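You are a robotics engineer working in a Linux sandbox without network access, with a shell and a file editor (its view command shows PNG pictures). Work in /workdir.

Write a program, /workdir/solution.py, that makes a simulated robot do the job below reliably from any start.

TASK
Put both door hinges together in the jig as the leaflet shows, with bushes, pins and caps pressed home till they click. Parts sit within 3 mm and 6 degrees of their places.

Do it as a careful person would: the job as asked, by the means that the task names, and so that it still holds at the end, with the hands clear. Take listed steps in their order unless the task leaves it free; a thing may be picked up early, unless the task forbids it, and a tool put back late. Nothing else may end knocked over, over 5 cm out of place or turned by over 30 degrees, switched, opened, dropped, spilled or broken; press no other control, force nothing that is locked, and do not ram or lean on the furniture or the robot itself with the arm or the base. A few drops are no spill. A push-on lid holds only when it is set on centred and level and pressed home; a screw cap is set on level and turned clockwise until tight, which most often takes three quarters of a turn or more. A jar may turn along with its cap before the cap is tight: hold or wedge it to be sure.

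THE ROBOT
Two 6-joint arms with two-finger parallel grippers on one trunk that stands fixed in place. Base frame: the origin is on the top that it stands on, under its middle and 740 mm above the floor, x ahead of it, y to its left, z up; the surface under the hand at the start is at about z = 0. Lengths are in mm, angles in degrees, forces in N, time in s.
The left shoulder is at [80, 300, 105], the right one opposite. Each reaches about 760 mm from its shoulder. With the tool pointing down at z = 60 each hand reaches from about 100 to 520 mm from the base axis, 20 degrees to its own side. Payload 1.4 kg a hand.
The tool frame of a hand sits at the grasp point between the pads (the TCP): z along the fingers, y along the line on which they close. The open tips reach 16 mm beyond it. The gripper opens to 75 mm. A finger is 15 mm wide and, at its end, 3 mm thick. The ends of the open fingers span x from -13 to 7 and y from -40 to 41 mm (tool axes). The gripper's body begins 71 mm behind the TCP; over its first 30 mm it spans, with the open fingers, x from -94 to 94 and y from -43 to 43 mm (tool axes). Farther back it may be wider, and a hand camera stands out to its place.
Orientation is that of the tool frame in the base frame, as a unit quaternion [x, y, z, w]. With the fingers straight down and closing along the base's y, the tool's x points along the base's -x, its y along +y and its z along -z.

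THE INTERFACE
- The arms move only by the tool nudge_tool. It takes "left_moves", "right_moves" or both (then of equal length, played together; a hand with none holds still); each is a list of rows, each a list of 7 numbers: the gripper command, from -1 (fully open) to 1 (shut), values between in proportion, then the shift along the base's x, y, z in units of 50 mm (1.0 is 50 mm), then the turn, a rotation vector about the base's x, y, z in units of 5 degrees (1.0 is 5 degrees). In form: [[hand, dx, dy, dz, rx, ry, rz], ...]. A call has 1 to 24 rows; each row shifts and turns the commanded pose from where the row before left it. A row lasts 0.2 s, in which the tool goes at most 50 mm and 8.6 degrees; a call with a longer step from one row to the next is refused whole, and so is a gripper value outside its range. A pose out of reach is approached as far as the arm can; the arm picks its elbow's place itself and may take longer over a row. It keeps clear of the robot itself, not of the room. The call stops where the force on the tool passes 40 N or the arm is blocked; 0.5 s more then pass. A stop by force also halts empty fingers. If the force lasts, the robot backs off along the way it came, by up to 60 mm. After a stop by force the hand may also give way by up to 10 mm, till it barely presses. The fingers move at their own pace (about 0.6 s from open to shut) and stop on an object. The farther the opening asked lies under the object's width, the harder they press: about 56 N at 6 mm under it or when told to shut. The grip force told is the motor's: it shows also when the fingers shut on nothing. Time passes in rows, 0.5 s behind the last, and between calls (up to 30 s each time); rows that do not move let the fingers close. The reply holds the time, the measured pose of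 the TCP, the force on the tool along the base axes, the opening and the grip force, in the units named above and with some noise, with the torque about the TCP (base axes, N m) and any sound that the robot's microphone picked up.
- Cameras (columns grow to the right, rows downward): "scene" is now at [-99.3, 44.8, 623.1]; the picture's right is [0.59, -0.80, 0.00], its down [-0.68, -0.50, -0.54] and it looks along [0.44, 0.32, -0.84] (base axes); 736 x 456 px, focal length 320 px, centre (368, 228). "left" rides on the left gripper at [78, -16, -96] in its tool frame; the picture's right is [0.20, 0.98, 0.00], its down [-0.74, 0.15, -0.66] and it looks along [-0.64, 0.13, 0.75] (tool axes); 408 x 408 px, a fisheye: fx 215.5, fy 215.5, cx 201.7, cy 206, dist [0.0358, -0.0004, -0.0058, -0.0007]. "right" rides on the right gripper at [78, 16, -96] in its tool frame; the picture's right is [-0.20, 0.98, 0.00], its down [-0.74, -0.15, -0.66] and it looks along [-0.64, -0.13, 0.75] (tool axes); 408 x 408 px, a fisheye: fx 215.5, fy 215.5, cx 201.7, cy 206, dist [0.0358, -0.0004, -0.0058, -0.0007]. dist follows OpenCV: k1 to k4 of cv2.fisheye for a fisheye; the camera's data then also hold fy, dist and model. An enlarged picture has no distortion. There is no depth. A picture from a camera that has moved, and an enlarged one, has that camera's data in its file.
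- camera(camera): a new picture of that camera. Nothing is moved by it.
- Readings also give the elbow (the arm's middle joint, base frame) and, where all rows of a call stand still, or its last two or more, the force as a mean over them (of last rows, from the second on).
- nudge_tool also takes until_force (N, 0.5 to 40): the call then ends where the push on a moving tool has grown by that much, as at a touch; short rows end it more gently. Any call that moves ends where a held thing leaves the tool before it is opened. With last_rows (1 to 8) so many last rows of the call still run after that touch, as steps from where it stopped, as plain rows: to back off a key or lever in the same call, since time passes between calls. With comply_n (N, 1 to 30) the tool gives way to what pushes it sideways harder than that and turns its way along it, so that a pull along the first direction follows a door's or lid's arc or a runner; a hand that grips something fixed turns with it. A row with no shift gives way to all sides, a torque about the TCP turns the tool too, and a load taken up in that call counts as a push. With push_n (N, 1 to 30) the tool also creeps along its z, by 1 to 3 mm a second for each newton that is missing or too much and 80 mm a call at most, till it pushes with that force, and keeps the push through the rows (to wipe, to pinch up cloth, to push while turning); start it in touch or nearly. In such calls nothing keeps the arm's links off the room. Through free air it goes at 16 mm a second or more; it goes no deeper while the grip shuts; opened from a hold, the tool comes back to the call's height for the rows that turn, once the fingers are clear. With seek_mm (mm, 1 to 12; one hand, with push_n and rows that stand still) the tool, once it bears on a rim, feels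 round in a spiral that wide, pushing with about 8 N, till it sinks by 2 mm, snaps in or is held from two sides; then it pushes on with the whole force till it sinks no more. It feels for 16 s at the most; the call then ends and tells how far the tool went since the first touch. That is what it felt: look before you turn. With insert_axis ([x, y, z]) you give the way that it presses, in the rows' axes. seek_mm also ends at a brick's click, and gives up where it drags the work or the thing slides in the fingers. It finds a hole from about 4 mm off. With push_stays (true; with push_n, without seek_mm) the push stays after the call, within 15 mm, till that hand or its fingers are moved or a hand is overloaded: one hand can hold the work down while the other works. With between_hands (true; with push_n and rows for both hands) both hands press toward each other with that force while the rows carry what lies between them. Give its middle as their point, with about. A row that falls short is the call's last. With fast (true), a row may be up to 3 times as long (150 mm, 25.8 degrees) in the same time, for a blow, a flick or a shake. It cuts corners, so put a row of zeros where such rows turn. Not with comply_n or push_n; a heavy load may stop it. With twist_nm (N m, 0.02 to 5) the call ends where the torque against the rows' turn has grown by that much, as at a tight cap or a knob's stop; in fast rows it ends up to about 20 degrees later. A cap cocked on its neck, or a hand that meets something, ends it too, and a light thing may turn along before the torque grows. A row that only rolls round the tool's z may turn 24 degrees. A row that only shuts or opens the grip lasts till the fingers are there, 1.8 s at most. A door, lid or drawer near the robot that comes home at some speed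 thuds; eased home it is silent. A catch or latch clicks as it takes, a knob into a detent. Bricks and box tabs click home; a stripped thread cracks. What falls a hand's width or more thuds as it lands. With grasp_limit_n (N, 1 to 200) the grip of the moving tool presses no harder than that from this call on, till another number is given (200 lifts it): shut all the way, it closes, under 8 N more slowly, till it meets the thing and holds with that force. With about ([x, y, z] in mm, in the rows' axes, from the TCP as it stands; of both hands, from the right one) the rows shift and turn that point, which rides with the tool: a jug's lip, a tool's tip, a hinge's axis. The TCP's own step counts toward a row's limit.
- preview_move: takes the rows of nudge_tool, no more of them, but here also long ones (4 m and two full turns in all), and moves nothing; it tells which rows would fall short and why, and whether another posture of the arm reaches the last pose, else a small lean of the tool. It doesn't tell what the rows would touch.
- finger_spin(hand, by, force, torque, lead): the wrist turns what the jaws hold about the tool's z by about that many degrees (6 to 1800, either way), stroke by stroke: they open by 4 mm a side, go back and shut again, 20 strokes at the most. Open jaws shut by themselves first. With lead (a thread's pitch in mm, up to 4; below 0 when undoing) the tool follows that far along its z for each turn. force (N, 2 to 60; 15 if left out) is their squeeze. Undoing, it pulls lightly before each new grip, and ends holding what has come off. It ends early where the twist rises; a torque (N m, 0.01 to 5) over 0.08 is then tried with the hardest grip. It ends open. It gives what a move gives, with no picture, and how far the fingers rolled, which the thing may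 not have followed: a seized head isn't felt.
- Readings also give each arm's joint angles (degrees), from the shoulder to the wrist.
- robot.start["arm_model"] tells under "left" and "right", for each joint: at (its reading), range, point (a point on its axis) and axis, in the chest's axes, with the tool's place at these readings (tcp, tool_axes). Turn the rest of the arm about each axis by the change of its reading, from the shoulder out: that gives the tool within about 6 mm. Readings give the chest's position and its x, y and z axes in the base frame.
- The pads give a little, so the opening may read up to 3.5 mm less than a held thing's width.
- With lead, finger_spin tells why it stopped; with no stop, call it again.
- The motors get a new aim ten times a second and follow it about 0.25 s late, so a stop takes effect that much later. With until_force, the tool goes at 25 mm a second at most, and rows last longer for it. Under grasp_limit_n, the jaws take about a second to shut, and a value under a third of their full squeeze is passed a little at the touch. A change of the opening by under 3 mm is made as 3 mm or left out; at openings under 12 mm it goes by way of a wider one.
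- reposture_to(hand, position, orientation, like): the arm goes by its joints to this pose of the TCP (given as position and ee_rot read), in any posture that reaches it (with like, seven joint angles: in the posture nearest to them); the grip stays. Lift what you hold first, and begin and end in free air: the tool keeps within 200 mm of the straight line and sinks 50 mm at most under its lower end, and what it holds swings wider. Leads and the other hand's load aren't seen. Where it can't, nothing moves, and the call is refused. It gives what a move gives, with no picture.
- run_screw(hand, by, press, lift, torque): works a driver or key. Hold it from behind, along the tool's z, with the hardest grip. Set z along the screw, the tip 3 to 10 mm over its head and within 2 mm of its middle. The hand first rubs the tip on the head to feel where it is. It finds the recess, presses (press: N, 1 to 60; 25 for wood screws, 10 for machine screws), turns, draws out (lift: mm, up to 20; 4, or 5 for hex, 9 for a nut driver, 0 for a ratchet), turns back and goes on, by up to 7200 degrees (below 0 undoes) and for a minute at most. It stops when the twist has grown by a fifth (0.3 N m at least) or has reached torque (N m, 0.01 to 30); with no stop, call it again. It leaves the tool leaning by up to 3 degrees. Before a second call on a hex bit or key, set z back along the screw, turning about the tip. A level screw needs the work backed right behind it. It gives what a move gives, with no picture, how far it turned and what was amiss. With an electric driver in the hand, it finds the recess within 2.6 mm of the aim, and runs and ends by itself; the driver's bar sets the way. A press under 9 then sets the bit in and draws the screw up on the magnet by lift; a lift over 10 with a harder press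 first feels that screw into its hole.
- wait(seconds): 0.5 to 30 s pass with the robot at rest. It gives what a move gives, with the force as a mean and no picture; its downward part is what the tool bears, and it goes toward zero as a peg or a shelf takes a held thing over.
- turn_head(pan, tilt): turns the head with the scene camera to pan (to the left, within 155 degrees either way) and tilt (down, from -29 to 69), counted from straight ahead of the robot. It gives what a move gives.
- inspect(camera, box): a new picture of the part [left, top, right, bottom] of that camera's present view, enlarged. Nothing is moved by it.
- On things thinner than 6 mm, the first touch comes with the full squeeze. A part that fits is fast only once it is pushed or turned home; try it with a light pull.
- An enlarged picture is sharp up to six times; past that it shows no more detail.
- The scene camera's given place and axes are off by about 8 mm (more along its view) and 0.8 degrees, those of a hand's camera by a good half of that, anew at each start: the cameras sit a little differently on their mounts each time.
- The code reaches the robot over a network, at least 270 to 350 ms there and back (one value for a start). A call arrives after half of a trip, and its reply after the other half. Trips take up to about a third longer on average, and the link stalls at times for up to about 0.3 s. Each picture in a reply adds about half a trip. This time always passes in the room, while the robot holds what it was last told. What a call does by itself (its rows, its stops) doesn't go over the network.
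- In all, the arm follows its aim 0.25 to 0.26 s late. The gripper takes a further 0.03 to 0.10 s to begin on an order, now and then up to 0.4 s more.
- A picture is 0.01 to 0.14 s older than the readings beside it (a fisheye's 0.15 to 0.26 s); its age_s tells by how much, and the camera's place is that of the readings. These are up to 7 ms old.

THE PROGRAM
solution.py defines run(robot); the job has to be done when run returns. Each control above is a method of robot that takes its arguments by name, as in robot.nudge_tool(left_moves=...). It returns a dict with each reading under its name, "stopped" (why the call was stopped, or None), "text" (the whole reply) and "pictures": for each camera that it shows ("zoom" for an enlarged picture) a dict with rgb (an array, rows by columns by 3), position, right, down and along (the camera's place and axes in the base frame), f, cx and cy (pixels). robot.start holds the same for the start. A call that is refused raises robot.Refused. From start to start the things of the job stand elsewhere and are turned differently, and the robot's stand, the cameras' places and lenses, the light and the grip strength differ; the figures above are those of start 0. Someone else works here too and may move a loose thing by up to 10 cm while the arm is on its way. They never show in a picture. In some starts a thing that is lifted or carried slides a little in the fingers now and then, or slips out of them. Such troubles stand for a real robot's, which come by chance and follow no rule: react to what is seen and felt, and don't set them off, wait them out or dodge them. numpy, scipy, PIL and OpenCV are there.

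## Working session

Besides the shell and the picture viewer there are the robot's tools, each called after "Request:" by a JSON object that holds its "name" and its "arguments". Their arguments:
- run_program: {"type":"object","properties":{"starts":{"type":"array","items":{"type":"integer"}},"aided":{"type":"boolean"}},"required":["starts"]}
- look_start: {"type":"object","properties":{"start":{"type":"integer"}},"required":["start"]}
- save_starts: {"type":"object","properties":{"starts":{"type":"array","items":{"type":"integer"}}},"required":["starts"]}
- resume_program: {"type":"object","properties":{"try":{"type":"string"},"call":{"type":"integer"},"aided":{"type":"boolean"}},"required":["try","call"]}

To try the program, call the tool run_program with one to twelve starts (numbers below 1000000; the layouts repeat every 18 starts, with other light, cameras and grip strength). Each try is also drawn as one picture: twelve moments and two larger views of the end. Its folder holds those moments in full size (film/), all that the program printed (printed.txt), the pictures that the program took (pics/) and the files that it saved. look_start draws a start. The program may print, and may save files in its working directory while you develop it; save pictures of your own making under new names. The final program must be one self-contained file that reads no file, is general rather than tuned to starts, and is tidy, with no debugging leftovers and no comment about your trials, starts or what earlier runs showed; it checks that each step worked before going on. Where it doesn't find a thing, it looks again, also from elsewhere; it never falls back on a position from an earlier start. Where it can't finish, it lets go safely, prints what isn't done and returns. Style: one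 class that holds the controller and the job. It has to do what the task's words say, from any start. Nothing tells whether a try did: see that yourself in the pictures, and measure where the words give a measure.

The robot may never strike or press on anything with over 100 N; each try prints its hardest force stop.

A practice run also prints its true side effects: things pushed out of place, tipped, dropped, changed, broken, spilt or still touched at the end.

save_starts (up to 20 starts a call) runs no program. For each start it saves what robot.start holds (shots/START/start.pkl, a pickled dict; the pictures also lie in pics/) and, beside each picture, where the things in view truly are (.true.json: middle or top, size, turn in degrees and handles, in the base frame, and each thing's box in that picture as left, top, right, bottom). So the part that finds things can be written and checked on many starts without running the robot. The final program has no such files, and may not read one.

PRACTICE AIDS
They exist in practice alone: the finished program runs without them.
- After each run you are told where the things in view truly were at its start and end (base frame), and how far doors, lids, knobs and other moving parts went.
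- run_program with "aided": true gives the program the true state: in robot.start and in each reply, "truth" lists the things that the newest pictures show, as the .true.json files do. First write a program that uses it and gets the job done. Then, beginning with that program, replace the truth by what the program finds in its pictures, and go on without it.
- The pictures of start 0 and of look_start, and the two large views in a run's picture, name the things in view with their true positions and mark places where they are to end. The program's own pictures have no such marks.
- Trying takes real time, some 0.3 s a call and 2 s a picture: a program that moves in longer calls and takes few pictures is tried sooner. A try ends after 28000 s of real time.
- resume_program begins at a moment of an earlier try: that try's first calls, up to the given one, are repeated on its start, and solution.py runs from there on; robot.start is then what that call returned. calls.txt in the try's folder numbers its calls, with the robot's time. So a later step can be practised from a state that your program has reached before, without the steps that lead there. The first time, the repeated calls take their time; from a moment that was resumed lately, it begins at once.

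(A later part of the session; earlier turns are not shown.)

```bash
cd /workdir && cat src/44_job.py src/50_run.py
```

```text
    # --------------------------------------------------------------- the job
    def park(self, hand):
        arm = self.arms[hand]
        for _ in range(3):
            if not arm.parked:
                try:
                    self.go(hand, forward(hand, arm.rest))
                    arm.parked = True
                except RuntimeError:
                    self.choose_rest(hand)
        if not arm.parked:
            raise RuntimeError(f"the {hand} arm doesn't get out of the way")

    def take_turn(self, hand):
        """Clear the other arm away. A hand's first turn begins with looks at its fingers and at the jig, which show its errors."""
        self.park(OTHER[hand])
        arm, self.active = self.arms[hand], hand
        arm.parked = False
        if arm.known:
            return
        arm.known, arm.opening = True, 40.0
        tools = np.vstack([self.stances(apply(self.pose("jig"), (x, 20, 0)), (125,)) for x in (-60, 0, 60)])
        costs, postures = self.costs(hand, tools[:, None], 40), backward(hand, tools)
        for visit in range(3):
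            if costs.min() < np.inf:
                self.go(hand, tools[costs.argmin()])
            if visit == 0:
                self.grip(hand, 40)
                self.look(hand, hand, 10)
            if costs.min() < np.inf:
                self.observe(self.picture(hand, apply(self.pose("jig"), corners((-100, -55, 12), (100, 80, 35)))), "jig")
                costs += 12 * np.exp(-(norm(postures - postures[costs.argmin()]) / 70) ** 2)

    def host(self, name):
        """The thing that takes the part."""
        host = STEPS[kind_of(name)].host
        return host if host == "jig" else f"{host} {name.split()[1]}"

    def seat(self, name):
        """Where the part belongs, level and facing the way the jig does."""
        jig, place = self.pose("jig"), STEPS[kind_of(name)].seat
        if kind_of(name) in ROUND:
            return frame(apply(self.pose(self.host(name)), place), jig[:3, :3])
        return jig @ frame(place + X * STATIONS[int(name.split()[1])])

    def off_seat(self, name):
        """How far the part is from its seat, along the jig's axes, and by what angle."""
        off = inv(self.seat(name)) @ self.pose(name)
        return off[:3, 3], tilt_of(off) if kind_of(name) in ROUND else norm(rotvec(off))

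    def has_clicked(self, name):
        return STEPS[kind_of(name)].proud > 0 and self.clicks > self.nodes[name].clicks

    def is_placed(self, name):
        """Whether the part sits in its seat, or over it where it has yet to be pressed. A body comes down with its fork."""
        shift, angle = self.off_seat(name)
        if self.has_clicked(name):
            return norm(shift) < 7
        if kind_of(name) == "body" and name.replace("body", "fork") in self.riders(name):
            return norm(shift[:2]) < 4 and shift[2] < 9 and angle < 10
        return norm(shift[:2]) < 2.2 and -2 < shift[2] < 2 + STEPS[kind_of(name)].proud and angle < 5

    def has_entered(self, name):
        """Whether the part is so far into or onto its host that lifting it might lift that too."""
        shift, angle = self.off_seat(name)
        if kind_of(name) == "fork":
            return norm(self.pose(name, self.host(name))[:3, 3]) < 26 and shift[2] < 10 and angle < 25
        return kind_of(name) == "pin" and norm(shift[:2]) < 3 and shift[2] < 32

    def foot_room(self, name, stop):
        """How far the part keeps from the arms' feet at that stop on its way in."""
        y, z, _ = STEPS[kind_of(name)].stops[stop]
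        return foot_gap(apply(self.seat(name) @ frame((0, y, z)), self.model(name).dots)).min()

    def pick(self, name, aside):
        """Choose a hand and a grip that serve for the seat as well, or else for a place to regrip at, and take the part up."""
        kind, pose = kind_of(name), self.pose(name)
        for steep in (False, True):
            grips = grips_of(kind, steep)
            here = {hand: self.grip_costs(hand, name, grips, self.way_up(name, pose), 14) for hand in SIDE}
            plan = self.best_carry(grips, here, {hand: self.grip_costs(hand, name, grips, self.way_in(name), 7) for hand in SIDE})
            if plan.cost < DEAR and not aside:
                break
        else:
            plan.cost += aside * FAR
            plan = plan if self.has_entered(name) else min(plan, self.relay(name, grips, here), key=lambda option: option.cost)
        if plan.cost >= FAR:
            self.lose(name, "can't be taken where it seems to lie")
        hand, arm = plan.hand, self.arms[plan.hand]
        self.trail("pick", name, hand, plan.cost, plan.width, rotvec(plan.grip @ DOWN4))
        if not arm.known:
            return self.take_turn(hand)
        self.take_turn(hand)
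        arm.opening = plan.width + 14
        self.go(hand, self.way_up(name, self.pose(name))[1] @ plan.grip)
        self.loosen(name, (1, 1, 0.2, 0.3, 0.3, 1))
        turns = kind not in ROUND or tilt_of(pose) > 20
        if not self.look(hand, name, 22, (8, 8, 1 + 7 * (tilt_of(pose) > 20), 2, 2, 10 * turns)):
            self.lose(name, "isn't where it was")
        if self.room(hand, backward(hand, self.pose(name) @ plan.grip)[None], arm.opening, skip=name).min() < -3:
            raise RuntimeError(f"no room to take the {name} that way")
        self.line(hand, shifted(self.pose(name) @ plan.grip, 17 * Z), 15)
        view = self.picture(hand, self.bounds(name, 6))
        self.observe(view, hand)
        if not self.observe(view, name, (3, 3, 3, 3, 3, 3 * turns)):
            self.lose(name, "isn't where it was")
        self.settle(hand, self.pose(name) @ plan.grip, 1.2)
        self.grip(hand, 0)
        arm.width = self.state[hand + "_gripper_width"]
        self.trail("gripped", arm.width, twist(plan.grip @ self.pose(name, hand)))
        if not max(plan.width - 4, plan.width / 2) < arm.width < plan.width + 2:
            self.grip(hand, max(arm.width, plan.width) + 12)
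            self.loosen(name, (5, 5, 1, 2, 2, 8))
            raise RuntimeError(f"the grip on the {name} failed")
        self.take_hold(hand, name, plan.grip)
        arm.aside, arm.place, self.nodes[name].misses = plan.place is not None, plan.place, []
        if kind == "fork" and self.has_entered(name):
            return self.slide_home(hand, name)
        self.line(hand, shifted(self.pose(hand), 22 * Z), 6)
        self.lift(hand, max(20, FLOOR - self.bounds(name)[:, 2].min()))

    def take_hold(self, hand, name, grip):
        """Note that the part is in the hand: the pads have centred it between them and squared it up."""
        self.arms[hand].load = name
        self.hand_over(name, hand)
        square = FAR if kind_of(name) in ROUND else 0.3
        self.loosen(name, (0.5, 5, 0.4, 5, 1, 5 * (square < 1)), frame(PAD))
        self.assume(name, hand, inv(grip), (FAR, 0.25, FAR, 0.6, FAR, square), apply(grip, PAD))

    def watch_load(self, view, name):
        """Observe the part in the hand, allowing for its having slid or swung between the pads."""
        self.loosen(name, 0.15 * SLIDE, frame(PAD))
        return any(self.observe(view, name, doubt * SLIDE, frame(PAD)) for doubt in (4, 10))

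    def watch_seat(self, hand, name):
        """Look at the held part and at what is to take it."""
        around = apply(self.seat(name), corners((-25, -25, 0), (25, 25, STEPS[kind_of(name)].entry)))
        view = self.picture(hand, np.vstack([self.bounds(name, 4), around]))
        host = self.host(name)
        self.observe(view, "jig")
        if host != "jig" and not any(self.observe(view, host, doubt) for doubt in (None, (2, 2, 2, 2, 2, 2))):
            self.trail("!! unseen", host, self.nodes[host].absences)
            if self.nodes[host].absences > 2:
                self.lose(host, "has left its seat")
        if not self.watch_load(view, name):
            self.trail("!! unseen", name)
        self.trail("off seat", *self.off_seat(name), "in hand", twist(self.pose(name, hand) @ DOWN4))

    def deliver(self, hand, name):
        """Take the held part to its seat or, where this grip doesn't allow that, to a place where it can be taken anew."""
        self.watch_load(self.picture(hand, self.bounds(name, 10)), name)
        self.trail("deliver", name)
        turns = np.array([flat(0, 0, 0, yaw) for yaw in range(0, 360 if kind_of(name) in ROUND else 1, 10)])
        count = np.ones(len(turns))
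        grips = SimpleNamespace(pose=turns @ self.pose(hand, name), width=self.arms[hand].width * count, dislike=0 * count, family=0 * count.astype(int))
        costs = self.grip_costs(hand, name, grips, self.way_in(name), 7)
        if costs.min() < np.inf and not self.arms[hand].aside:
            return self.install(hand, name, turns[costs.argmin()])
        place = self.relay(name, grips, {hand: 0 * count}, self.arms[hand].place).place
        self.arms[hand].place = None
        if place is None:
            self.arms[hand].aside = False
            raise RuntimeError(f"no place to put the {name} down")
        way = self.way_up(name, place)
        goal = place @ grips.pose[self.grip_costs(hand, name, grips, way, 10).argmin()]
        self.go(hand, shifted(goal, way[1][:3, 3] - place[:3, 3]))
        self.line(hand, shifted(goal, 8 * Z))
        self.line(hand, shifted(goal, -2.5 * Z), 3, push=0)
        self.release(hand, None)
        self.loosen(name, (2, 2, 2, 3, 3, 3))
        self.assume(name, None, shifted(place, -Z * apply(place, self.model(name).dots)[:, 2].min()), (FAR, FAR, 0.3, 0.3, 0.3, FAR))

    def feed(self, hand, goal, way, give, short):
        """Push the held part along the way to the tool's goal, and work it in with small circles where it catches.

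        Tells whether it got there, or no more than so much short of it."""
        beyond = shifted(goal, give * way)
        self.line(hand, beyond, 2.5, push=0)
        u = unit(np.cross(way, (1, 1, 1) - way * sum(way)))
        for radius in (1.2, 2.4, 3.6, 0):
            lag = (goal[:3, 3] - self.pose(hand)[:3, 3]) @ way
            self.trail("feed", radius, "lag %.1f" % lag, self.pose(hand)[:3, 3] - goal[:3, 3], self.state[hand + "_ft_force"])
            if lag < short or not radius:
                return lag < short
            circle = [radius * rot(way * angle) @ u for angle in range(0, 450, 45)] + [np.zeros(3)]
            self.follow(hand, backward(hand, np.array([shifted(beyond, step) for step in circle])), push=0)

    def install(self, hand, name, turn):
        """Line the held part up over its seat, feed it in and let go. Each time it catches, the aim is spread a little wider."""
        step, node = STEPS[kind_of(name)], self.nodes[name]

        def tool_for(y, z):
            spread = rot(Z * 137 * node.tries) @ X * min(0.7 * np.sqrt(node.tries), 2) * (node.tries % 3 > 1) * (z >= step.stops[0][1])
            return self.seat(name) @ frame(spread * (1, kind_of(name) != "fork", 0) + (0, y, z)) @ turn @ self.pose(hand, name)

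        start = step.stops[0][0]
        self.go(hand, tool_for(start, step.hover))
        self.watch_seat(hand, name)
        for _ in range(4):
            for _ in range(3):
                self.settle(hand, tool_for(start, step.entry + 3), 0.7)
                self.watch_seat(hand, name)
                if norm((tool_for(start, step.entry + 3) - self.pose(hand))[:2, 3]) < 0.8:
                    break
            node.clicks = self.clicks
            last = (start, step.entry + 3)
            for y, z, short in step.stops:
                way = self.seat(name)[:3, :3] @ unit(np.r_[0, y - last[0], z - last[1]])
                if not self.feed(hand, tool_for(y, z), way, step.give, short + 0.1 * min(node.tries, 8)):
                    break
                last = (y, z)
            else:
                if kind_of(name) not in ROUND:
                    self.watch_seat(hand, name)
                if kind_of(name) in ROUND or norm(self.off_seat(name)[0][:2]) < 4.5 and self.off_seat(name)[1] < 6:
                    self.release(hand, self.host(name))
                    return self.settle_in(hand, name)
            node.tries += 1
            if self.has_entered(name) and (kind_of(name) == "pin" or last != step.stops[0][:2] and self.off_seat(name)[0][1] > -4):
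                break
            self.line(hand, shifted(self.pose(hand), self.seat(name)[:3, 1] * min(start - self.off_seat(name)[0][1], 0) * (start < 0)), 5)
            self.line(hand, tool_for(start, step.entry + 4), 5)
        self.arms[hand].aside = node.tries % 12 >= 8 and not self.riders(name)[1:]
        raise RuntimeError(f"the {name} doesn't go in")

    def slide_home(self, hand, name):
        """Bring a held fork that is on its knuckle already down between the rails and up to its stop."""
        self.watch_seat(hand, name)
        shift, seat = self.off_seat(name)[0], self.seat(name)
        self.line(hand, seat @ frame(shift.clip((0, -FAR, 0), (0, -2, FAR))) @ self.pose(hand, name), 2.5, push=0)
        for place, way in (((0, min(shift[1], -2), 0), -Z), ((0, 0, 0), seat[:3, 1])):
            self.feed(hand, seat @ frame(place) @ self.pose(hand, name), way, 2.5, 1.2)
        self.release(hand, self.host(name))
        for part in (self.host(name), name):
            self.settle_in(hand, part)

    def release(self, hand, parent):
        """Ease off, open the fingers and draw them up."""
        self.follow(hand, [self.true_joints(hand)], push=0)
        self.let_go(hand, parent)
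        self.grip(hand, self.arms[hand].width + 8)
        self.lift(hand, 24)

    def settle_in(self, hand, name):
        """See where the part that was let go has come to rest."""
        step, host = STEPS[kind_of(name)], self.host(name)
        snaps = step.proud > 0 and not self.has_clicked(name)
        rest = inv(self.pose(host)) @ shifted(self.seat(name), Z * step.rest * snaps)
        self.declare(name, host, rest, (0.8, 0.8, 0.2 + 3 * snaps, 0.2 + 1.5 * snaps, 0.2 + 1.5 * snaps, 1.5 * (kind_of(name) not in ROUND)))
        if not self.inspect(hand, name) and not self.has_clicked(name):
            self.lose(name, "isn't in its seat")

    def inspect(self, hand, name):
        """Look at a part in the jig, at first close to its seat and then more widely. Tells whether it was found."""
        view = self.picture(hand, self.bounds(name, 14))
        for thing in dict.fromkeys(("jig", self.host(name))):
            self.observe(view, thing)
        doubt = np.array([3, 3, 5, 6, 6, 5 * (kind_of(name) not in ROUND)])
        found = any(self.observe(view, name, times * doubt) for times in (1, 2.5))
        self.trail("rests", name, found, *self.off_seat(name))
        return found

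    def press(self, name):
        """Press the part with the fingertips, harder and harder, till it clicks."""
        step, model = STEPS[kind_of(name)], self.model(name)
        axes = np.array([pointing(yaw, pitch) for yaw in range(0, 360, 10) for pitch in range(-35, 46, 5)])
        tips = np.c_[-0.6 - 6.9 * np.clip(axes[:, 2, 0] / 0.15, -1, 1), np.zeros(len(axes)), np.full(len(axes), 16)]
        tools = np.array([frame(model.high[2] * Z - R @ tip, R) for R, tip in zip(axes, tips)])
        way = np.array([shifted(self.seat(name), Z * z) for z in (0, step.proud + 10)])
        costs = {hand: self.costs(hand, way @ tools[:, None], step.tips, name) + 25 * axes[:, 2, 0] ** 2
                 + norm((backward(hand, way[1] @ tools) - self.true_joints(hand)) * JOINT_WEIGHT) / 10 for hand in SIDE}
        hand = min(SIDE, key=lambda hand: costs[hand].min())
        if costs[hand].min() == np.inf:
            raise RuntimeError(f"no way to press the {name}")
        tool = tools[costs[hand].argmin()]
        self.take_turn(hand)
        moved = norm((backward(hand, way[1] @ tool) - self.true_joints(hand)) * JOINT_WEIGHT)
        self.arms[hand].opening = step.tips
        self.go(hand, way[1] @ tool)
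        if moved > 15:
            self.inspect(hand, name)
        shift = self.off_seat(name)[0] * (0.5, 0.5, 1)
        touch = self.seat(name) @ frame(shift) @ tool
        self.settle(hand, shifted(touch, 3.5 * Z), 1.0)
        self.line(hand, touch, 2.5, push=3)
        force = 10.0
        for _ in range(16):
            if self.has_clicked(name) or self.state[hand + "_ft_force"][2] > 32:
                break
            touch[2, 3] = min(touch[2, 3], self.pose(hand)[2, 3])
            self.follow(hand, [backward(hand, touch)] * 3, push=force)
            self.trail("press", int(force), self.pose(hand)[:3, 3] - (self.seat(name) @ tool)[:3, 3], self.state[hand + "_ft_force"], self.state.get("heard"))
            force += 7 if force < 24 else 4 * (force < 28 or touch[2, 3] - self.pose(hand)[2, 3] < 2)
        touch[2, 3] = self.pose(hand)[2, 3]
        self.follow(hand, [backward(hand, touch)] * 2, push=0)
        self.lift(hand, 22)
        if self.has_clicked(name):
            return self.settle_in(hand, name)
        self.loosen(name, (0.3, 0.3, step.proud / 2, 1, 1, 0))
        self.inspect(hand, name)

    def recover(self):
        """After trouble, get the working hand clear of what is under it. A part that has entered its host stays there."""
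        hand = self.active
        if hand:
            name = self.arms[hand].load
            if name and self.has_entered(name):
                self.release(hand, self.host(name))
                self.loosen(name, (1, 1, 2, 1, 1, 1))
                self.inspect(hand, name)
            self.lift(hand, float(np.clip(FLOOR + 20 - self.pose(hand)[2, 3], 0, 60)))

    def fit(self, name, aside=False):
        """Do whatever the part needs next until it is in its place or, with aside, out of the jig."""
        trouble, last, presses, host = None, "too many tries", 0, self.host(name)
        self.nodes[name].clicks = self.clicks
        for _ in range(30):
            if host != "jig" and (self.is_lost(host) or norm(self.off_seat(host)[0]) > 10):
                self.set_down()
                self.fit(host)
            try:
                if trouble:
                    trouble = None
                    self.recover()
                holder = next((hand for hand, arm in self.arms.items() if arm.load == name), None)
                if holder:
                    self.deliver(holder, name)
                elif self.is_lost(name):
                    if not self.find_again(name):
                        last = "it can't be found"
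                        break
                elif aside and not self.top_at(self.middle(name)):
                    return
                elif aside or not self.is_placed(name):
                    self.pick(name, aside)
                elif STEPS[kind_of(name)].proud and not self.has_clicked(name):
                    if presses == 6:
                        last = "it doesn't click"
                        break
                    self.press(name)
                    presses += 1
                else:
                    return
            except (RuntimeError, self.robot.Refused) as error:
                trouble = last = error
                self.trail("!!", name, error)
        raise RuntimeError(last)

    def swap_stations(self):
        """From now on the leaves and bushes meant for one station are meant for the other."""
        swap = {f"{kind} {i}": f"{kind} {1 - i}" for kind in ("body", "bush", "fork") for i in (0, 1)}
        self.nodes = {swap.get(name, name): node for name, node in self.nodes.items()}
        for node in self.nodes.values():
            node.parent = swap.get(node.parent, node.parent)

    def lift_across(self, station):
        """Where an arm's foot bars the fork's slide, put the fork on at the other station and let the two bodies change places."""
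        other = 1 - station
        self.fit(f"fork {other}")
        self.fit(f"body {station}", aside=True)
        self.swap_stations()
        self.fit(f"body {station}")
        self.loosen(f"fork {station}", (1, 3, 1, 2, 1, 2))
        self.inspect(self.active, f"fork {station}")
        self.fit(f"fork {station}")
        self.fit(f"body {other}")

    def set_down(self):
        """Put whatever a hand holds on a free spot of the bench, or failing that straight down, and get clear of it."""
        for attempt in range(5):
            with suppress(RuntimeError, self.robot.Refused):
                self.recover()
                for hand, arm in self.arms.items():
                    if arm.load and attempt < 3:
                        arm.aside = True
                        self.deliver(hand, arm.load)
                    elif arm.load:
                        lowest = apply(self.pose(arm.load), self.model(arm.load).dots)[:, 2].min()
                        self.ask("nudge_tool", until_force=12, **{hand + "_moves": [[1, 0, 0, -lowest / 1000, 0, 0, 0]] * 20})
                        arm.aim = self.reading(hand)
                        self.release(hand, None)
                return

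    def assemble(self):
        """Work through the leaflet. A hinge that can't be finished is left as far as it got."""
        for name in PARTS:
            station = name.split()[1]
            try:
                if name == "fork 0" and not self.undone:
                    for barred in (0, 1):
                        if self.foot_room(f"fork {barred}", 0) < 3 and self.foot_room(f"fork {barred}", -1) > SEAT_ROOM:
                            self.lift_across(barred)
                if any(part.endswith(station) and (self.is_lost(part) or not self.is_placed(part)) for part in self.undone):
                    raise RuntimeError("a step before it isn't done")
                if kind_of(name) == "fork" and self.foot_room(name, -1) <= SEAT_ROOM:
                    raise RuntimeError("the block that an arm stands on takes up its seat")
                self.fit(name)
                self.trail("DONE", name, self.state["clock"])
            except (RuntimeError, self.robot.Refused) as error:
                self.undone[name] = error
                self.trail("FAILED", name, error)
                self.set_down()

    def review(self):
        """Look once more at each finished hinge, and note the parts that have left their places."""
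        for station in (0, 1):
            if f"cap {station}" not in self.undone:
                for view in self.hand_views(self.middle(f"fork {station}"), 1):
                    view = self.picture(view.source, np.vstack([self.bounds(f"{kind} {station}", 10) for kind in STEPS]))
                    self.observe(view, "jig")
                    for name in (f"{kind} {station}" for kind in ("body", "fork", "roller", "cap")):
                        found = self.observe(view, name, (3, 3, 1, 1, 1, 4 * (kind_of(name) not in ROUND)))
                        shift, angle = self.off_seat(name)
                        self.trail("review", name, found, shift, angle)
                        if not found or norm(shift) > 3 or angle > 6:
                            self.undone[name] = "it isn't seen in its place at the end"

    def work(self):
        """Do the job, leave the hands clear of it, and tell what isn't done."""
        try:
            self.survey()
            for hand in SIDE:
                self.choose_rest(hand)
            self.assemble()
            self.review()
        except (RuntimeError, ValueError, self.robot.Refused) as error:
            self.undone["the job"] = error
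        self.set_down()
        for hand in SIDE:
            with suppress(RuntimeError, self.robot.Refused):
                self.park(hand)
        print("\n".join(f"Not done: {name}: {why}" for name, why in self.undone.items()) or "Both hinges are put together.")

def run(robot):
    HingeAssembly(robot).work()
```

```bash
cd /workdir && cat dev/seeks.py dev/show.py dev/xcore.py dev/x5.py dev/x7.py mkx.sh dev/rec.py | cut -c1-220
```

```text
"""seeks.py RUN first count [cols height]: the overview pictures of a search"""
from lib import *
import re
run=sys.argv[1]; a=int(sys.argv[2]); n=int(sys.argv[3]); cols=int(sys.argv[4]); H=int(sys.argv[5])
d,log,notes=rlog(run); idx=[i for i,(nm,k,r) in enumerate(log) if nm in('inspect','camera') and 'refused' not in r]
fs=[f for f in sorted(glob.glob(d+'/pics/*.png'),key=lambda f:int(f.split('/')[-1].split('_')[0])) if not f.split('/')[-1].startswith('000')]; F=dict(zip(idx,fs))
calls=[int(m[1]) for m in re.finditer(r'#(\d+) seek',open(d+'/log.txt').read()) if int(m[1])>=a][:n]; ims=[]
for c in calls:
    im=cv2.imread(F[c]); im=cv2.resize(im,None,fx=H/im.shape[0],fy=H/im.shape[0],interpolation=cv2.INTER_AREA); cv2.putText(im,str(c),(3,14),0,.5,(255,0,255)); ims.append(im)
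rows=[np.hstack(ims[i:i+cols]) for i in range(0,len(ims),cols)]; W=max(r.shape[1] for r in rows)
cv2.imwrite('/workdir/view/'+(sys.argv[6] if len(sys.argv)>6 else 'a')+'.png',np.vstack([np.pad(r,((0,0),(0,W-r.shape[1]),(0,0))) for r in rows]))
"""show.py run first last [cols scale] : overlays of the observations between two calls"""
from lib import *
run=sys.argv[1]; a,b=int(sys.argv[2]),int(sys.argv[3]); cols=int(sys.argv[4]) if len(sys.argv)>4 else 4; sc=float(sys.argv[5]) if len(sys.argv)>5 else 1
d,log,notes=rlog(run); idx=[i for i,(n,k,r) in enumerate(log) if n in('inspect','camera') and 'refused' not in r]
fs=[f for f in sorted(glob.glob(d+'/pics/*.png'),key=lambda f:int(f.split('/')[-1].split('_')[0])) if not f.split('/')[-1].startswith('000')]; ims=[]
for i,f in zip(idx,fs):
    if not a<=i<=b: continue
    N=[n for n in notes if n[0]==i and n[1]=='observe']; v=load(f)
    items={n[2]:(finger_shape(round(2*n[7])/2) if n[2] in SIDE else SHAPES[kind_of(n[2])],n[4]) for n in N}
    if N and N[0][8][0]!='s' and N[0][8].split()[0] not in items: items['f']=(finger_shape(round(2*N[0][7])/2),N[0][6][N[0][8].split()[0]])
    im=overlay(v,list(items.values()) if 'raw' not in sys.argv else [],sc,.6); cv2.putText(im,'%d '%i+' '.join('%s %.2f'%(n[2],n[5]) for n in N),(3,12),0,.4,(255,0,255)); ims.append(im)
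sheet(ims,'view/a.png',cols); print(len(ims))

class Abort(BaseException): pass
class Dev(HingeAssembly):
    errors=0
    def trail(s,what,*a):
        if what=='observe':
            view,name,prior,fit,surprise=a
            print('   #%d see %-9s found %.2f n %3d holes %.2f surprise %4.1f'%(len(s.robot.log)-1,name,fit.found,fit.count,fit.holes,surprise),twist(inv(prior)@fit.pose) if surprise>=0 else (s.pose(view.camera)@fit.pose
            s.robot.note('observe',name,prior,fit.pose,fit.found,{n:s.pose(n,view.camera) for n in s.things()+list(SIDE)},s.state[view.source+'_gripper_width'] if view.source in SIDE else 0,view.camera)
        else: print('#%d'%(len(s.robot.log)-1),what,*a)
        if what in('DONE','FAILED'): s.errors=0
        if what in('pick','seek','deliver') or what.startswith('!!'):
            import zlib,pickle
            s.robot.note('state',zlib.compress(pickle.dumps({**{k:v for k,v in vars(s).items() if k not in('robot','undone')},'bench':np.uint8(s.bench*255),'state':{k:v for k,v in s.state.items() if k!='pictures'}})))
        if what.startswith('!!'):
            s.errors+=1
            if s.errors>=globals().get('PATIENCE',5): raise RuntimeError('patience %s'%(a,))
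class Dropper(Dev):
    """opens the fingers once for each chosen part somewhere on its way"""
    def send(s,hand,aims,check=False):
        arm=s.arms[hand]; name=arm.load
        if check and name in s.todrop and not arm.aside and len(aims)>5:
            s.todrop.remove(name); k=int(s.rng.uniform(.05,1)**1.5*(len(aims)-3))+1
            if k>1: super().send(hand,aims[:k-1],check)
            rows=[]; last=arm.aim
            for j,aim in enumerate(aims[k-1:k+2]):
                rows.append([float(v) for v in np.r_[1-(arm.width+14)/37.5,np.clip((aim-last)[:3,3]/50,-.55,.55),np.clip(rotvec(aim@inv(last))/5,-.95,.95)]])
                last=frame(last[:3,3]+50*np.array(rows[-1][1:4]),rot(5*np.array(rows[-1][4:]))@last[:3,:3])
            s.ask('nudge_tool',**{hand+'_moves':rows}); arm.aim=last; s.trail('DROPPED',name,s.middle(name))
            return super().send(hand,[arm.aim])
        return super().send(hand,aims,check)
WATCHDOG=1000; PATIENCE=10
def main(robot):
    d=Dev(robot)
    try: d.work()
    except (RuntimeError,Abort) as e: print('!! GAVE UP',repr(e)); _tb.print_exc(file=__import__('sys').stdout)
    print('!! undone',{k:str(v) for k,v in d.undone.items() if 'before' not in str(v)})
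WATCHDOG=1400; PATIENCE=7
def main(robot):
    d=Dropper(robot); d.rng=np.random.default_rng(int(abs(robot.start['left_position'][0]*1000+robot.start['right_position'][1]*77)))
    d.todrop=[n for n in PARTS if kind_of(n) in('body','fork') or d.rng.random()<.3]
    try: d.work()
    except (RuntimeError,Abort) as e: print('!! GAVE UP',repr(e)); _tb.print_exc(file=__import__('sys').stdout)
    print('!! undone',{k:str(v) for k,v in d.undone.items() if 'before' not in str(v)})
#!/bin/bash
# ./mkx.sh xN.py : dev build;  ./mkx.sh : final build
cd /workdir; (for f in src/[0-3]*.py; do cat $f; echo; echo; done; for f in src/4*.py; do cat $f; echo; done) > solution.py
if [ -n "$1" ]; then cat dev/xcore.py dev/$1 dev/rec.py >> solution.py; else cat src/50_run.py >> solution.py; fi
python3 -c "
import time;t=time.time();exec(open('solution.py').read());print('ok',time.time()-t)"


# ---------------------------------------------------------------- DEV ONLY
import pickle as _pickle, time as _time, traceback as _tb
np.set_printoptions(precision=2, suppress=True, linewidth=200)
class Rec:
    def __init__(s, robot):
        s._r = robot; s.start = robot.start; s.Refused = robot.Refused; s.log = [('start', {}, s._strip(robot.start))]; s.notes = []
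    def _strip(s, r):
        d = {k: v for k, v in r.items() if k != 'pictures'}
        d['pictures'] = {c: {k: v for k, v in p.items() if k != 'rgb'} for c, p in r.get('pictures', {}).items()}
        return d
    def __getattr__(s, name):
        f = getattr(s._r, name)
        def call(**k):
            try:
                r = f(**k)
            except s.Refused as e:
                s.log.append((name, k, {'refused': str(e)})); raise
            s.log.append((name, k, s._strip(r))); return r
        return call
    def note(s, *a): s.notes.append((len(s.log) - 1,) + a)
    def save(s): _pickle.dump((s.log, s.notes), open('log.pkl', 'wb'))
def run(robot):
    import signal, threading, os, sys
    r = Rec(robot); limit = globals().get('WATCHDOG', 420)
    def bark(*a): raise KeyboardInterrupt('watchdog')
    def kill(): print('WATCHDOG KILL'); sys.stdout.flush(); r.save(); os._exit(1)
    t = threading.Timer(limit + 40, kill); t.daemon = True; t.start()
    try: signal.signal(signal.SIGALRM, bark); signal.alarm(limit)
    except Exception as e: print('no alarm', e)
    t0 = _time.time(); real_out = sys.stdout; sys.stdout = open('log.txt', 'w', buffering=1)
    try: main(r)
    except BaseException: print('!!', _tb.format_exc()); print(_tb.format_exc()[-150:], file=real_out)
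    finally:
        try: signal.alarm(0)
        except Exception: pass
        t.cancel(); r.save(); sys.stdout.close(); sys.stdout = real_out; print(''.join(l[:160] for l in open('log.txt') if l.startswith('!!'))[-900:], end=''); print('real %.0f s, cpu %.0f s, %d calls' % (_time.time() - 
```

```bash
cd /workdir && ls runs/038_start39 && ls runs/038_start39/film | head -20; sed -n '/DROPPED/,$p' runs/038_start39/log.txt | cut -c1-170 | head -50
```

```text
calls.txt
film
film.png
log.pkl
log.txt
pics
printed.txt
solution.py
00_0s.png
01_26s.png
02_46s.png
03_87s.png
04_138s.png
05_186s.png
06_270s.png
07_336s.png
08_452s.png
09_568s.png
10_683s.png
11_826s.png
#42 DROPPED body 0 [ 138.56 -129.31   89.2 ]
#43 !! body 0 the body 0 slipped out
#46 seek body 0
   #47 see body 0    found 0.72 n 165 holes 0.49 surprise -1.0 [ 132.23 -216.45   21.02]
   #48 see body 0    found 0.54 n 244 holes 0.30 surprise -1.0 [ 171.28 -172.73   49.43]
   #49 see body 0    found 0.70 n 179 holes 0.33 surprise -1.0 [ 101.73 -158.91   39.44]
   #50 see body 0    found 0.00 n   0 holes 0.00 surprise -1.0 [-188.11 -202.04   32.32]
   #51 see body 0    found 0.34 n 255 holes 0.27 surprise -1.0 [  75.35 -134.33   41.99]
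#53 seek body 0
   #54 see body 0    found 0.77 n 230 holes 0.78 surprise -1.0 [ 168.14 -216.58   20.83]
   #58 see body 0    found 0.51 n 230 holes 0.29 surprise -1.0 [ 198.15 -179.6    35.34]
   #59 see body 0    found 0.44 n 308 holes 0.43 surprise -1.0 [ 175.36 -236.41   15.1 ]
   #60 see body 0    found 0.45 n 114 holes 0.34 surprise -1.0 [ 318.49 -420.2    35.69]
   #61 see body 0    found 0.37 n 259 holes 0.26 surprise -1.0 [ 274.56 -331.24   17.66]
   #62 see body 0    found 0.36 n 226 holes 0.28 surprise -1.0 [ 556.24 -221.74   31.93]
#64 seek body 0
   #65 see body 0    found 0.79 n 201 holes 0.80 surprise -1.0 [ 169.05 -214.42   23.07]
   #69 see body 0    found 0.58 n 221 holes 0.18 surprise -1.0 [ 126.61 -172.63   27.35]
   #70 see body 0    found 0.36 n 243 holes 0.16 surprise -1.0 [ 286.36 -359.87   32.44]
   #71 see body 0    found 0.56 n  79 holes 0.28 surprise -1.0 [ 308.41 -417.41   29.05]
   #72 see body 0    found 0.46 n 151 holes 0.11 surprise -1.0 [ 214.07 -428.4    23.17]
   #73 see body 0    found 0.37 n 199 holes 0.32 surprise -1.0 [ 253.61 -369.8    23.99]
#75 seek body 0
   #76 see body 0    found 0.78 n 212 holes 0.77 surprise -1.0 [ 168.78 -219.18   20.82]
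   #80 see body 0    found 0.50 n 244 holes 0.17 surprise -1.0 [  83.9  -213.21   33.  ]
   #81 see body 0    found 0.48 n 247 holes 0.49 surprise -1.0 [ 209.08 -185.35   44.84]
   #82 see body 0    found 0.36 n 200 holes 0.30 surprise -1.0 [ 204.69 -418.75   34.01]
   #83 see body 0    found 0.36 n 261 holes 0.22 surprise -1.0 [ 626.74 -211.7    19.17]
   #84 see body 0    found 0.44 n 239 holes 0.39 surprise -1.0 [ 161.51 -137.89   40.83]
#87 seek body 0
   #88 see body 0    found 0.66 n 183 holes 0.18 surprise -1.0 [  80.68 -150.99   67.54]
   #89 see body 0    found 0.46 n 205 holes 0.44 surprise -1.0 [ 180.78 -119.28   40.74]
   #90 see body 0    found 0.53 n 108 holes 0.33 surprise -1.0 [57.81 50.75  9.88]
   #91 see body 0    found 0.52 n 176 holes 0.36 surprise -1.0 [137.05 -77.7   31.08]
   #92 see body 0    found 0.42 n 249 holes 0.38 surprise -1.0 [ 619.74 -247.54   32.03]
#95 seek body 0
   #96 see body 0    found 0.41 n 203 holes 0.28 surprise -1.0 [149.37 -49.36  58.92]
   #97 see body 0    found 0.34 n 207 holes 0.16 surprise -1.0 [121.54 -96.27  65.64]
   #98 see body 0    found 0.45 n 269 holes 0.34 surprise -1.0 [  11.84 -185.14   18.3 ]
   #99 see body 0    found 0.49 n 199 holes 0.20 surprise -1.0 [212.59   2.37  31.18]
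   #100 see body 0    found 0.46 n 163 holes 0.32 surprise -1.0 [ 222.   -126.3    51.19]
#102 seek body 0
   #103 see body 0    found 0.41 n 241 holes 0.23 surprise -1.0 [157.13 -65.79  62.94]
   #104 see body 0    found 0.48 n 168 holes 0.27 surprise -1.0 [202.9  -11.78  37.32]
   #105 see body 0    found 0.45 n 135 holes 0.32 surprise -1.0 [  -9.92 -199.23    9.43]
   #106 see body 0    found 0.42 n 178 holes 0.39 surprise -1.0 [ 225.24 -122.27   53.09]
   #107 see body 0    found 0.56 n  70 holes 0.33 surprise -1.0 [ 162.72 -191.53   68.17]
#110 seek body 0
   #111 see body 0    found 0.48 n 137 holes 0.47 surprise -1.0 [ 267.11 -225.61   39.3 ]
   #112 see body 0    found 0.54 n 137 holes 0.51 surprise -1.0 [ 637.66 -197.94   -6.9 ]
```

```bash
cd /workdir/dev && python3 show.py 038_start39 46 58 4 0.5 && sed -n '50,58p' ../runs/038_start39/calls.txt | cut -c1-150
```

```text
10
50 122.3 s inspect
51 123.2 s inspect
52 128.6 s turn_head
53 128.9 s inspect
54 129.5 s inspect
55 133.3 s preview_move
56 137.8 s nudge_tool
57 138.1 s inspect
58 138.7 s inspect
```

View /workdir/view/a.png

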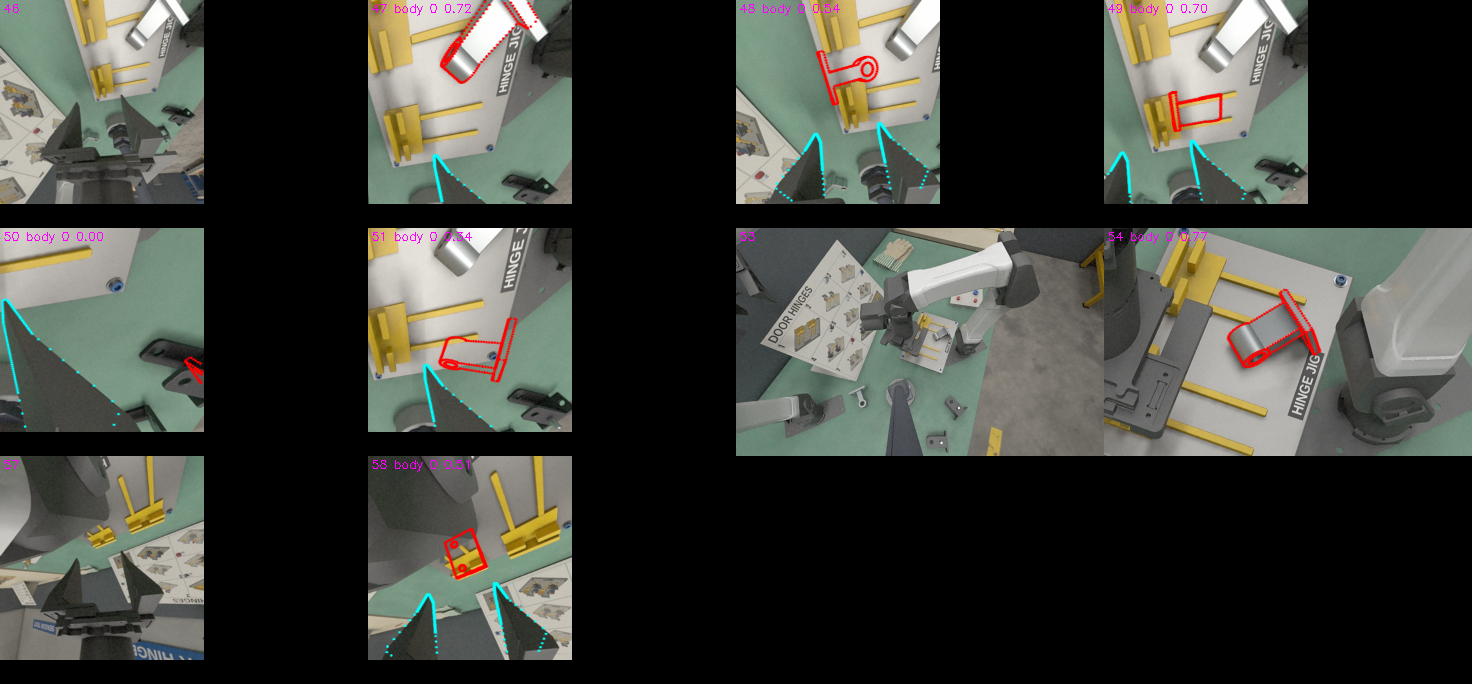

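```bash
cd /workdir && cat src/15_arm.py | cut -c1-200
```

```text
# ------------------------------------------------------------------- the arm
SIDE = {"left": 1, "right": -1}
OTHER = {"left": "right", "right": "left"}
DOWN4 = np.diag([-1.0, 1.0, -1.0, 1.0])
DOWN = np.diag([-1.0, 1.0, -1.0])
FLANGE = frame((166.3, 0, -44), [[0, 0, 1], [0, 1, 0], [-1, 0, 0]])
LINKS = [((0, 0, 0), 2), ((20, 0, 0), 1), ((0, 0, 264), 1), ((245, 0, 60), 1), ((74, 0, 0), 2), ((0, 0, 0), 0)]
MOUNT = {"left": screw(np.array([78.1, -16.2, -95.5, -34.34, -27.95, 74.72])),
         "right": screw(np.array([78.1, 16.1, -96.2, -29.50, -36.25, 96.81]))}
FRICTION = np.array([0.23, 0.48, 0.55, 0.38, 0.40, 0.36])  # degrees by which a moving joint trails its aim
PLAY = np.array([0.16, 0.04, 0.02, 0.05, 0.08, 0.03])  # degrees by which a link trails its motor
SLACK = np.array([0.10, 0.08, 0.10, 0.20, 0.25, 0.15])  # joint errors that change from posture to posture
ERRORS = {"offsets": (1.2, 0.8, 1.2, 2.5, 2.5, 3.0), "slack": SLACK, "swing": (0.4, 0.6, 0.4, 0.6, 0.6, 0.4),
          "lean": (0.4, 0.6, 0.6, 1.2, 1.2, 1.2)}  # the likely size of each kind of joint error, in degrees
STIFFNESS = np.array([80, 80, 80, 10, 10, 10])  # of the joints, in N m per radian
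JOINT_WEIGHT = np.array([1, 1, 1, 0.7, 0.5, 0.3])  # how much a degree of each joint moves the arm
POLE = ((0, 0, 0), (-166, 0, 600), 19)  # a rod: its two ends and its radius
MAST = [POLE, ((0, 0, -20), (0, 0, 13), 60), ((41, 0, 0), (-174, 0, 600), 20)]


def foot(hand):
    return np.array([60.0, 300.0 * SIDE[hand], 105.0])


def chain(hand, joints):
    """The frames of the six links and of the tool, for one posture or for many."""
    angles = np.radians(joints)
    T, frames = frame(foot(hand)), []
    for k, (offset, axis) in enumerate(LINKS):
        step = np.tile(frame(offset), angles.shape[:-1] + (1, 1))
        i, j = (axis + 1) % 3, (axis + 2) % 3
        step[..., i, i] = step[..., j, j] = np.cos(angles[..., k])
        step[..., j, i] = np.sin(angles[..., k])
        step[..., i, j] = -step[..., j, i]
        T = T @ step
        frames.append(T)
    return frames + [T @ FLANGE]


def forward(hand, joints):
    return chain(hand, joints)[-1]


def backward(hand, tool):
    """The joint angles for one tool pose or for many; beyond its reach the elbow comes out past its stop."""
    wrist = tool @ inv(FLANGE)
    x, y, z = np.moveaxis(wrist[..., :3, 3] - foot(hand), -1, 0)
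    turn = np.arctan2(y, x)
    c, s = np.cos(turn)[..., None], np.sin(turn)[..., None]
    out, across = c * wrist[..., 0, :] + s * wrist[..., 1, :], c * wrist[..., 1, :] - s * wrist[..., 0, :]
    pitch = np.arctan2(-wrist[..., 2, 0], out[..., 0])
    r, z = np.hypot(x, y) - 20 - 74 * np.cos(pitch), z + 74 * np.sin(pitch)
    cosine = (264 ** 2 + r * r + z * z - 245 ** 2 - 60 ** 2) / (2 * 264 * np.hypot(r, z))
    upper = np.arctan2(r, z) - np.arccos(np.clip(cosine, -1, 1))
    lower = np.arctan2(60, 245) - np.arctan2(z - 264 * np.cos(upper), r - 264 * np.sin(upper))
    return np.degrees(np.stack([turn, upper, np.where(cosine < 0.995, lower - upper, -3), pitch - lower,
                                np.arcsin(np.clip(across[..., 0], -1, 1)), np.arctan2(-across[..., 2], across[..., 1])], -1))


def joint_room(hand, joints):
    """How many degrees the joints have left before the nearest stop."""
    low = [-173 if hand == "left" else -148, -88, -88, -88, -88, -118]
    high = [148 if hand == "left" else 173, 118, 85, 88, 88, 118]
    return np.minimum(joints - low, high - joints).min(-1)


def joint_axes(frames):
    """What one degree of each joint does to the tool, as displacements in the base frame."""
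    return np.array([carry(T)[:, 3 + axis] for T, (_, axis) in zip(frames, LINKS)]).T


def wrist_sag(hand, joints):
    """How far the hand's weight bends the wrist joints, in degrees."""
    frames = chain(hand, joints)
    weight = apply(frames[5], (45, 0, -10))
    return np.array([give * np.cross(weight - T[:3, 3], -Z) @ T[:3, axis]
                     for give, T, (_, axis) in zip((0, 0, 0, 0.008, 0.011, 0), frames, LINKS)])


def error_shares(joints):
    """How much of each kind of joint error shows in a posture: some only with the arm swung far round or the hand leaning."""
    return {"offsets": 1, "slack": 1, "swing": max(abs(joints[0]) - 60, 0) / 70, "lean": (joints[4] / 40) ** 2}


def yielding(hand, joints, forces):
    """By how many degrees the joints' aims must lead for the hand to exert the forces, each at its point of the tool frame."""
    frames = chain(hand, joints)
    torques = [sum(np.cross(apply(frames[-1], point) - T[:3, 3], force) @ T[:3, axis] for point, force in forces)
               for T, (_, axis) in zip(frames, LINKS)]
    return np.degrees(torques / STIFFNESS) / 1000


def pointing(yaw=0.0, pitch=0.0):
    """Tool axes: fingers down, turned by yaw, their tips swung away from the camera by pitch."""
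    return rot(Z * yaw) @ rot(-Y * pitch) @ DOWN


def outward(hand, turn, reach, height, pitch):
    """A tool pose in the arm's own plane."""
    return frame(foot(hand) * [1, 1, 0] + rot(Z * turn) @ (reach, 0, height), pointing(turn, pitch))


def arm_balls(hand, opening):
    """Balls that cover an arm, as rows of link, x, y, z, radius."""
    w = opening / 2
    finger = [(0, 1, 12, 7), (6, 7, -29, 5), (-15, 4, -3, 6), (-37, 7, -18, 7), (-56, 9, -42, 10), (1, 13, -65, 15),
              (-40, 13, -68, 16), (-79, 15, -73, 21)]
    return np.array([(6, x, s * (y + w), z, r) for x, y, z, r in finger for s in (-1, 1)]
                    + [(6, x, s * 33, -86, 15) for x in (-7, -40, -70) for s in (-1, 1)]
                    + [(6, -44, 0, -125, 32), (6, 86, -19.5 * SIDE[hand], -112, 15), (6, 40, -10 * SIDE[hand], -118, 6),
                       (4, 0, 0, 40, 38), (3, 0, 0, 0, 38), (3, 54, 0, 0, 34)]
                    + [(2, x, 0, 60, 30) for x in (50, 100, 150, 200)] + [(2, 0, 0, 0, 44), (2, 10, 0, 45, 40)]
                    + [(1, 0, 0, z, 34) for z in (0, 55, 110, 165, 215)] + [(0, 0, 0, z, 40) for z in (-90, -45)], float)


def place_balls(frames, balls):
    T = np.stack(frames, -3)[..., balls[:, 0].astype(int), :, :]
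    return (T[..., :3, :3] @ balls[:, 1:4, None])[..., 0] + T[..., :3, 3]


def rod_distance(P, a, b):
    """The distances of points from the line between a and b."""
    d = np.subtract(b, a)
    t = np.clip(((P - a) * d).sum(-1) / (d * d).sum(-1), 0, 1)
    return norm(P - a - t[..., None] * d)


def foot_gap(P):
    """How far points lie outside the blocks that the arms stand on."""
    out = np.stack([np.abs(P[..., 0] - 60) - 36, np.abs(np.abs(P[..., 1]) - 300) - 100, P[..., 2] - 53], -1)
    return norm(out.clip(0)) + out.max(-1).clip(None, 0)


def own_room(hand, joints, opening):
    """How many mm the arm keeps from its own shoulder and upper arm, from both arms' feet and from the head's mast."""
    frames, balls = chain(hand, joints), arm_balls(hand, opening)
    P, radius = place_balls(frames, balls), balls[:, 4]
    room = np.min([(rod_distance(P, a, b) - r - radius).min(-1) for a, b, r in MAST], axis=0)
    low = balls[:, 0] == 6
    room = np.minimum(room, (foot_gap(P[..., low, :]) - radius[low]).min(-1) - 5)
    for link, a, b, r in ((0, (0, 0, -105), (0, 0, -35), 39), (0, (25, -10, 5), (25, 10, 5), 41.5),
                          (1, (-17, 0, 0), (-17, 0, 264), 55.5)):
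        a, b = (frames[link][..., None, :3, :] @ np.r_[end, 1] for end in (a, b))
        room = np.minimum(room, (rod_distance(P[..., low, :], a, b) - r - radius[low]).min(-1))
    return room
```

```bash
cd /workdir/dev && python3 show.py 038_start37 316 336 5 0.42; sed -n '/#313 /,$p' ../runs/038_start37/log.txt | cut -c1-120 | head -24
```

```text
18
#313 !! fork 1 the fork 1 slipped out
#316 seek fork 1
   #317 see fork 1    found 0.60 n 326 holes 0.42 surprise -1.0 [206.53 -72.52  50.73]
   #318 see fork 1    found 0.41 n 271 holes 0.39 surprise -1.0 [117.68 -85.21  65.76]
   #319 see fork 1    found 0.54 n 118 holes 0.33 surprise -1.0 [574.49 232.51  14.92]
   #320 see fork 1    found 0.51 n 209 holes 0.53 surprise -1.0 [220.65 -76.12  32.48]
   #321 see fork 1    found 0.38 n 218 holes 0.08 surprise -1.0 [ 177.72 -262.88   57.91]
#323 seek fork 1
   #324 see fork 1    found 0.29 n 332 holes 0.34 surprise -1.0 [100.76 -45.27  29.22]
   #325 see fork 1    found 0.30 n 207 holes 0.09 surprise -1.0 [ 150.03 -172.73   20.22]
   #326 see fork 1    found 0.33 n 268 holes 0.04 surprise -1.0 [-50.02 169.52  46.8 ]
   #327 see fork 1    found 0.40 n 230 holes 0.18 surprise -1.0 [ 202.45 -251.62   66.96]
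   #328 see fork 1    found 0.34 n 300 holes 0.09 surprise -1.0 [-104.93  275.12   23.07]
#330 seek fork 1
   #331 see fork 1    found 0.37 n 322 holes 0.07 surprise -1.0 [77.74 -9.38 62.26]
   #332 see fork 1    found 0.37 n 319 holes 0.47 surprise -1.0 [100.81 -30.94  24.21]
   #333 see fork 1    found 0.29 n 244 holes 0.08 surprise -1.0 [ 179.09 -227.9    72.27]
   #334 see fork 1    found 0.30 n 313 holes 0.25 surprise -1.0 [ 139.22 -178.05   40.4 ]
   #335 see fork 1    found 0.39 n 256 holes 0.33 surprise -1.0 [231.83  20.1    1.05]
#337 seek fork 1
   #338 see fork 1    found 0.55 n 172 holes 0.19 surprise -1.0 [205.39 -79.25  28.39]
   #339 see fork 1    found 0.49 n 150 holes 0.33 surprise -1.0 [-121.73 -129.73   44.49]
   #340 see fork 1    found 0.33 n 194 holes 0.24 surprise -1.0 [ 134.01 -233.82   90.55]
   #341 see fork 1    found 0.36 n 209 holes 0.55 surprise -1.0 [205.17   8.48  30.48]
```

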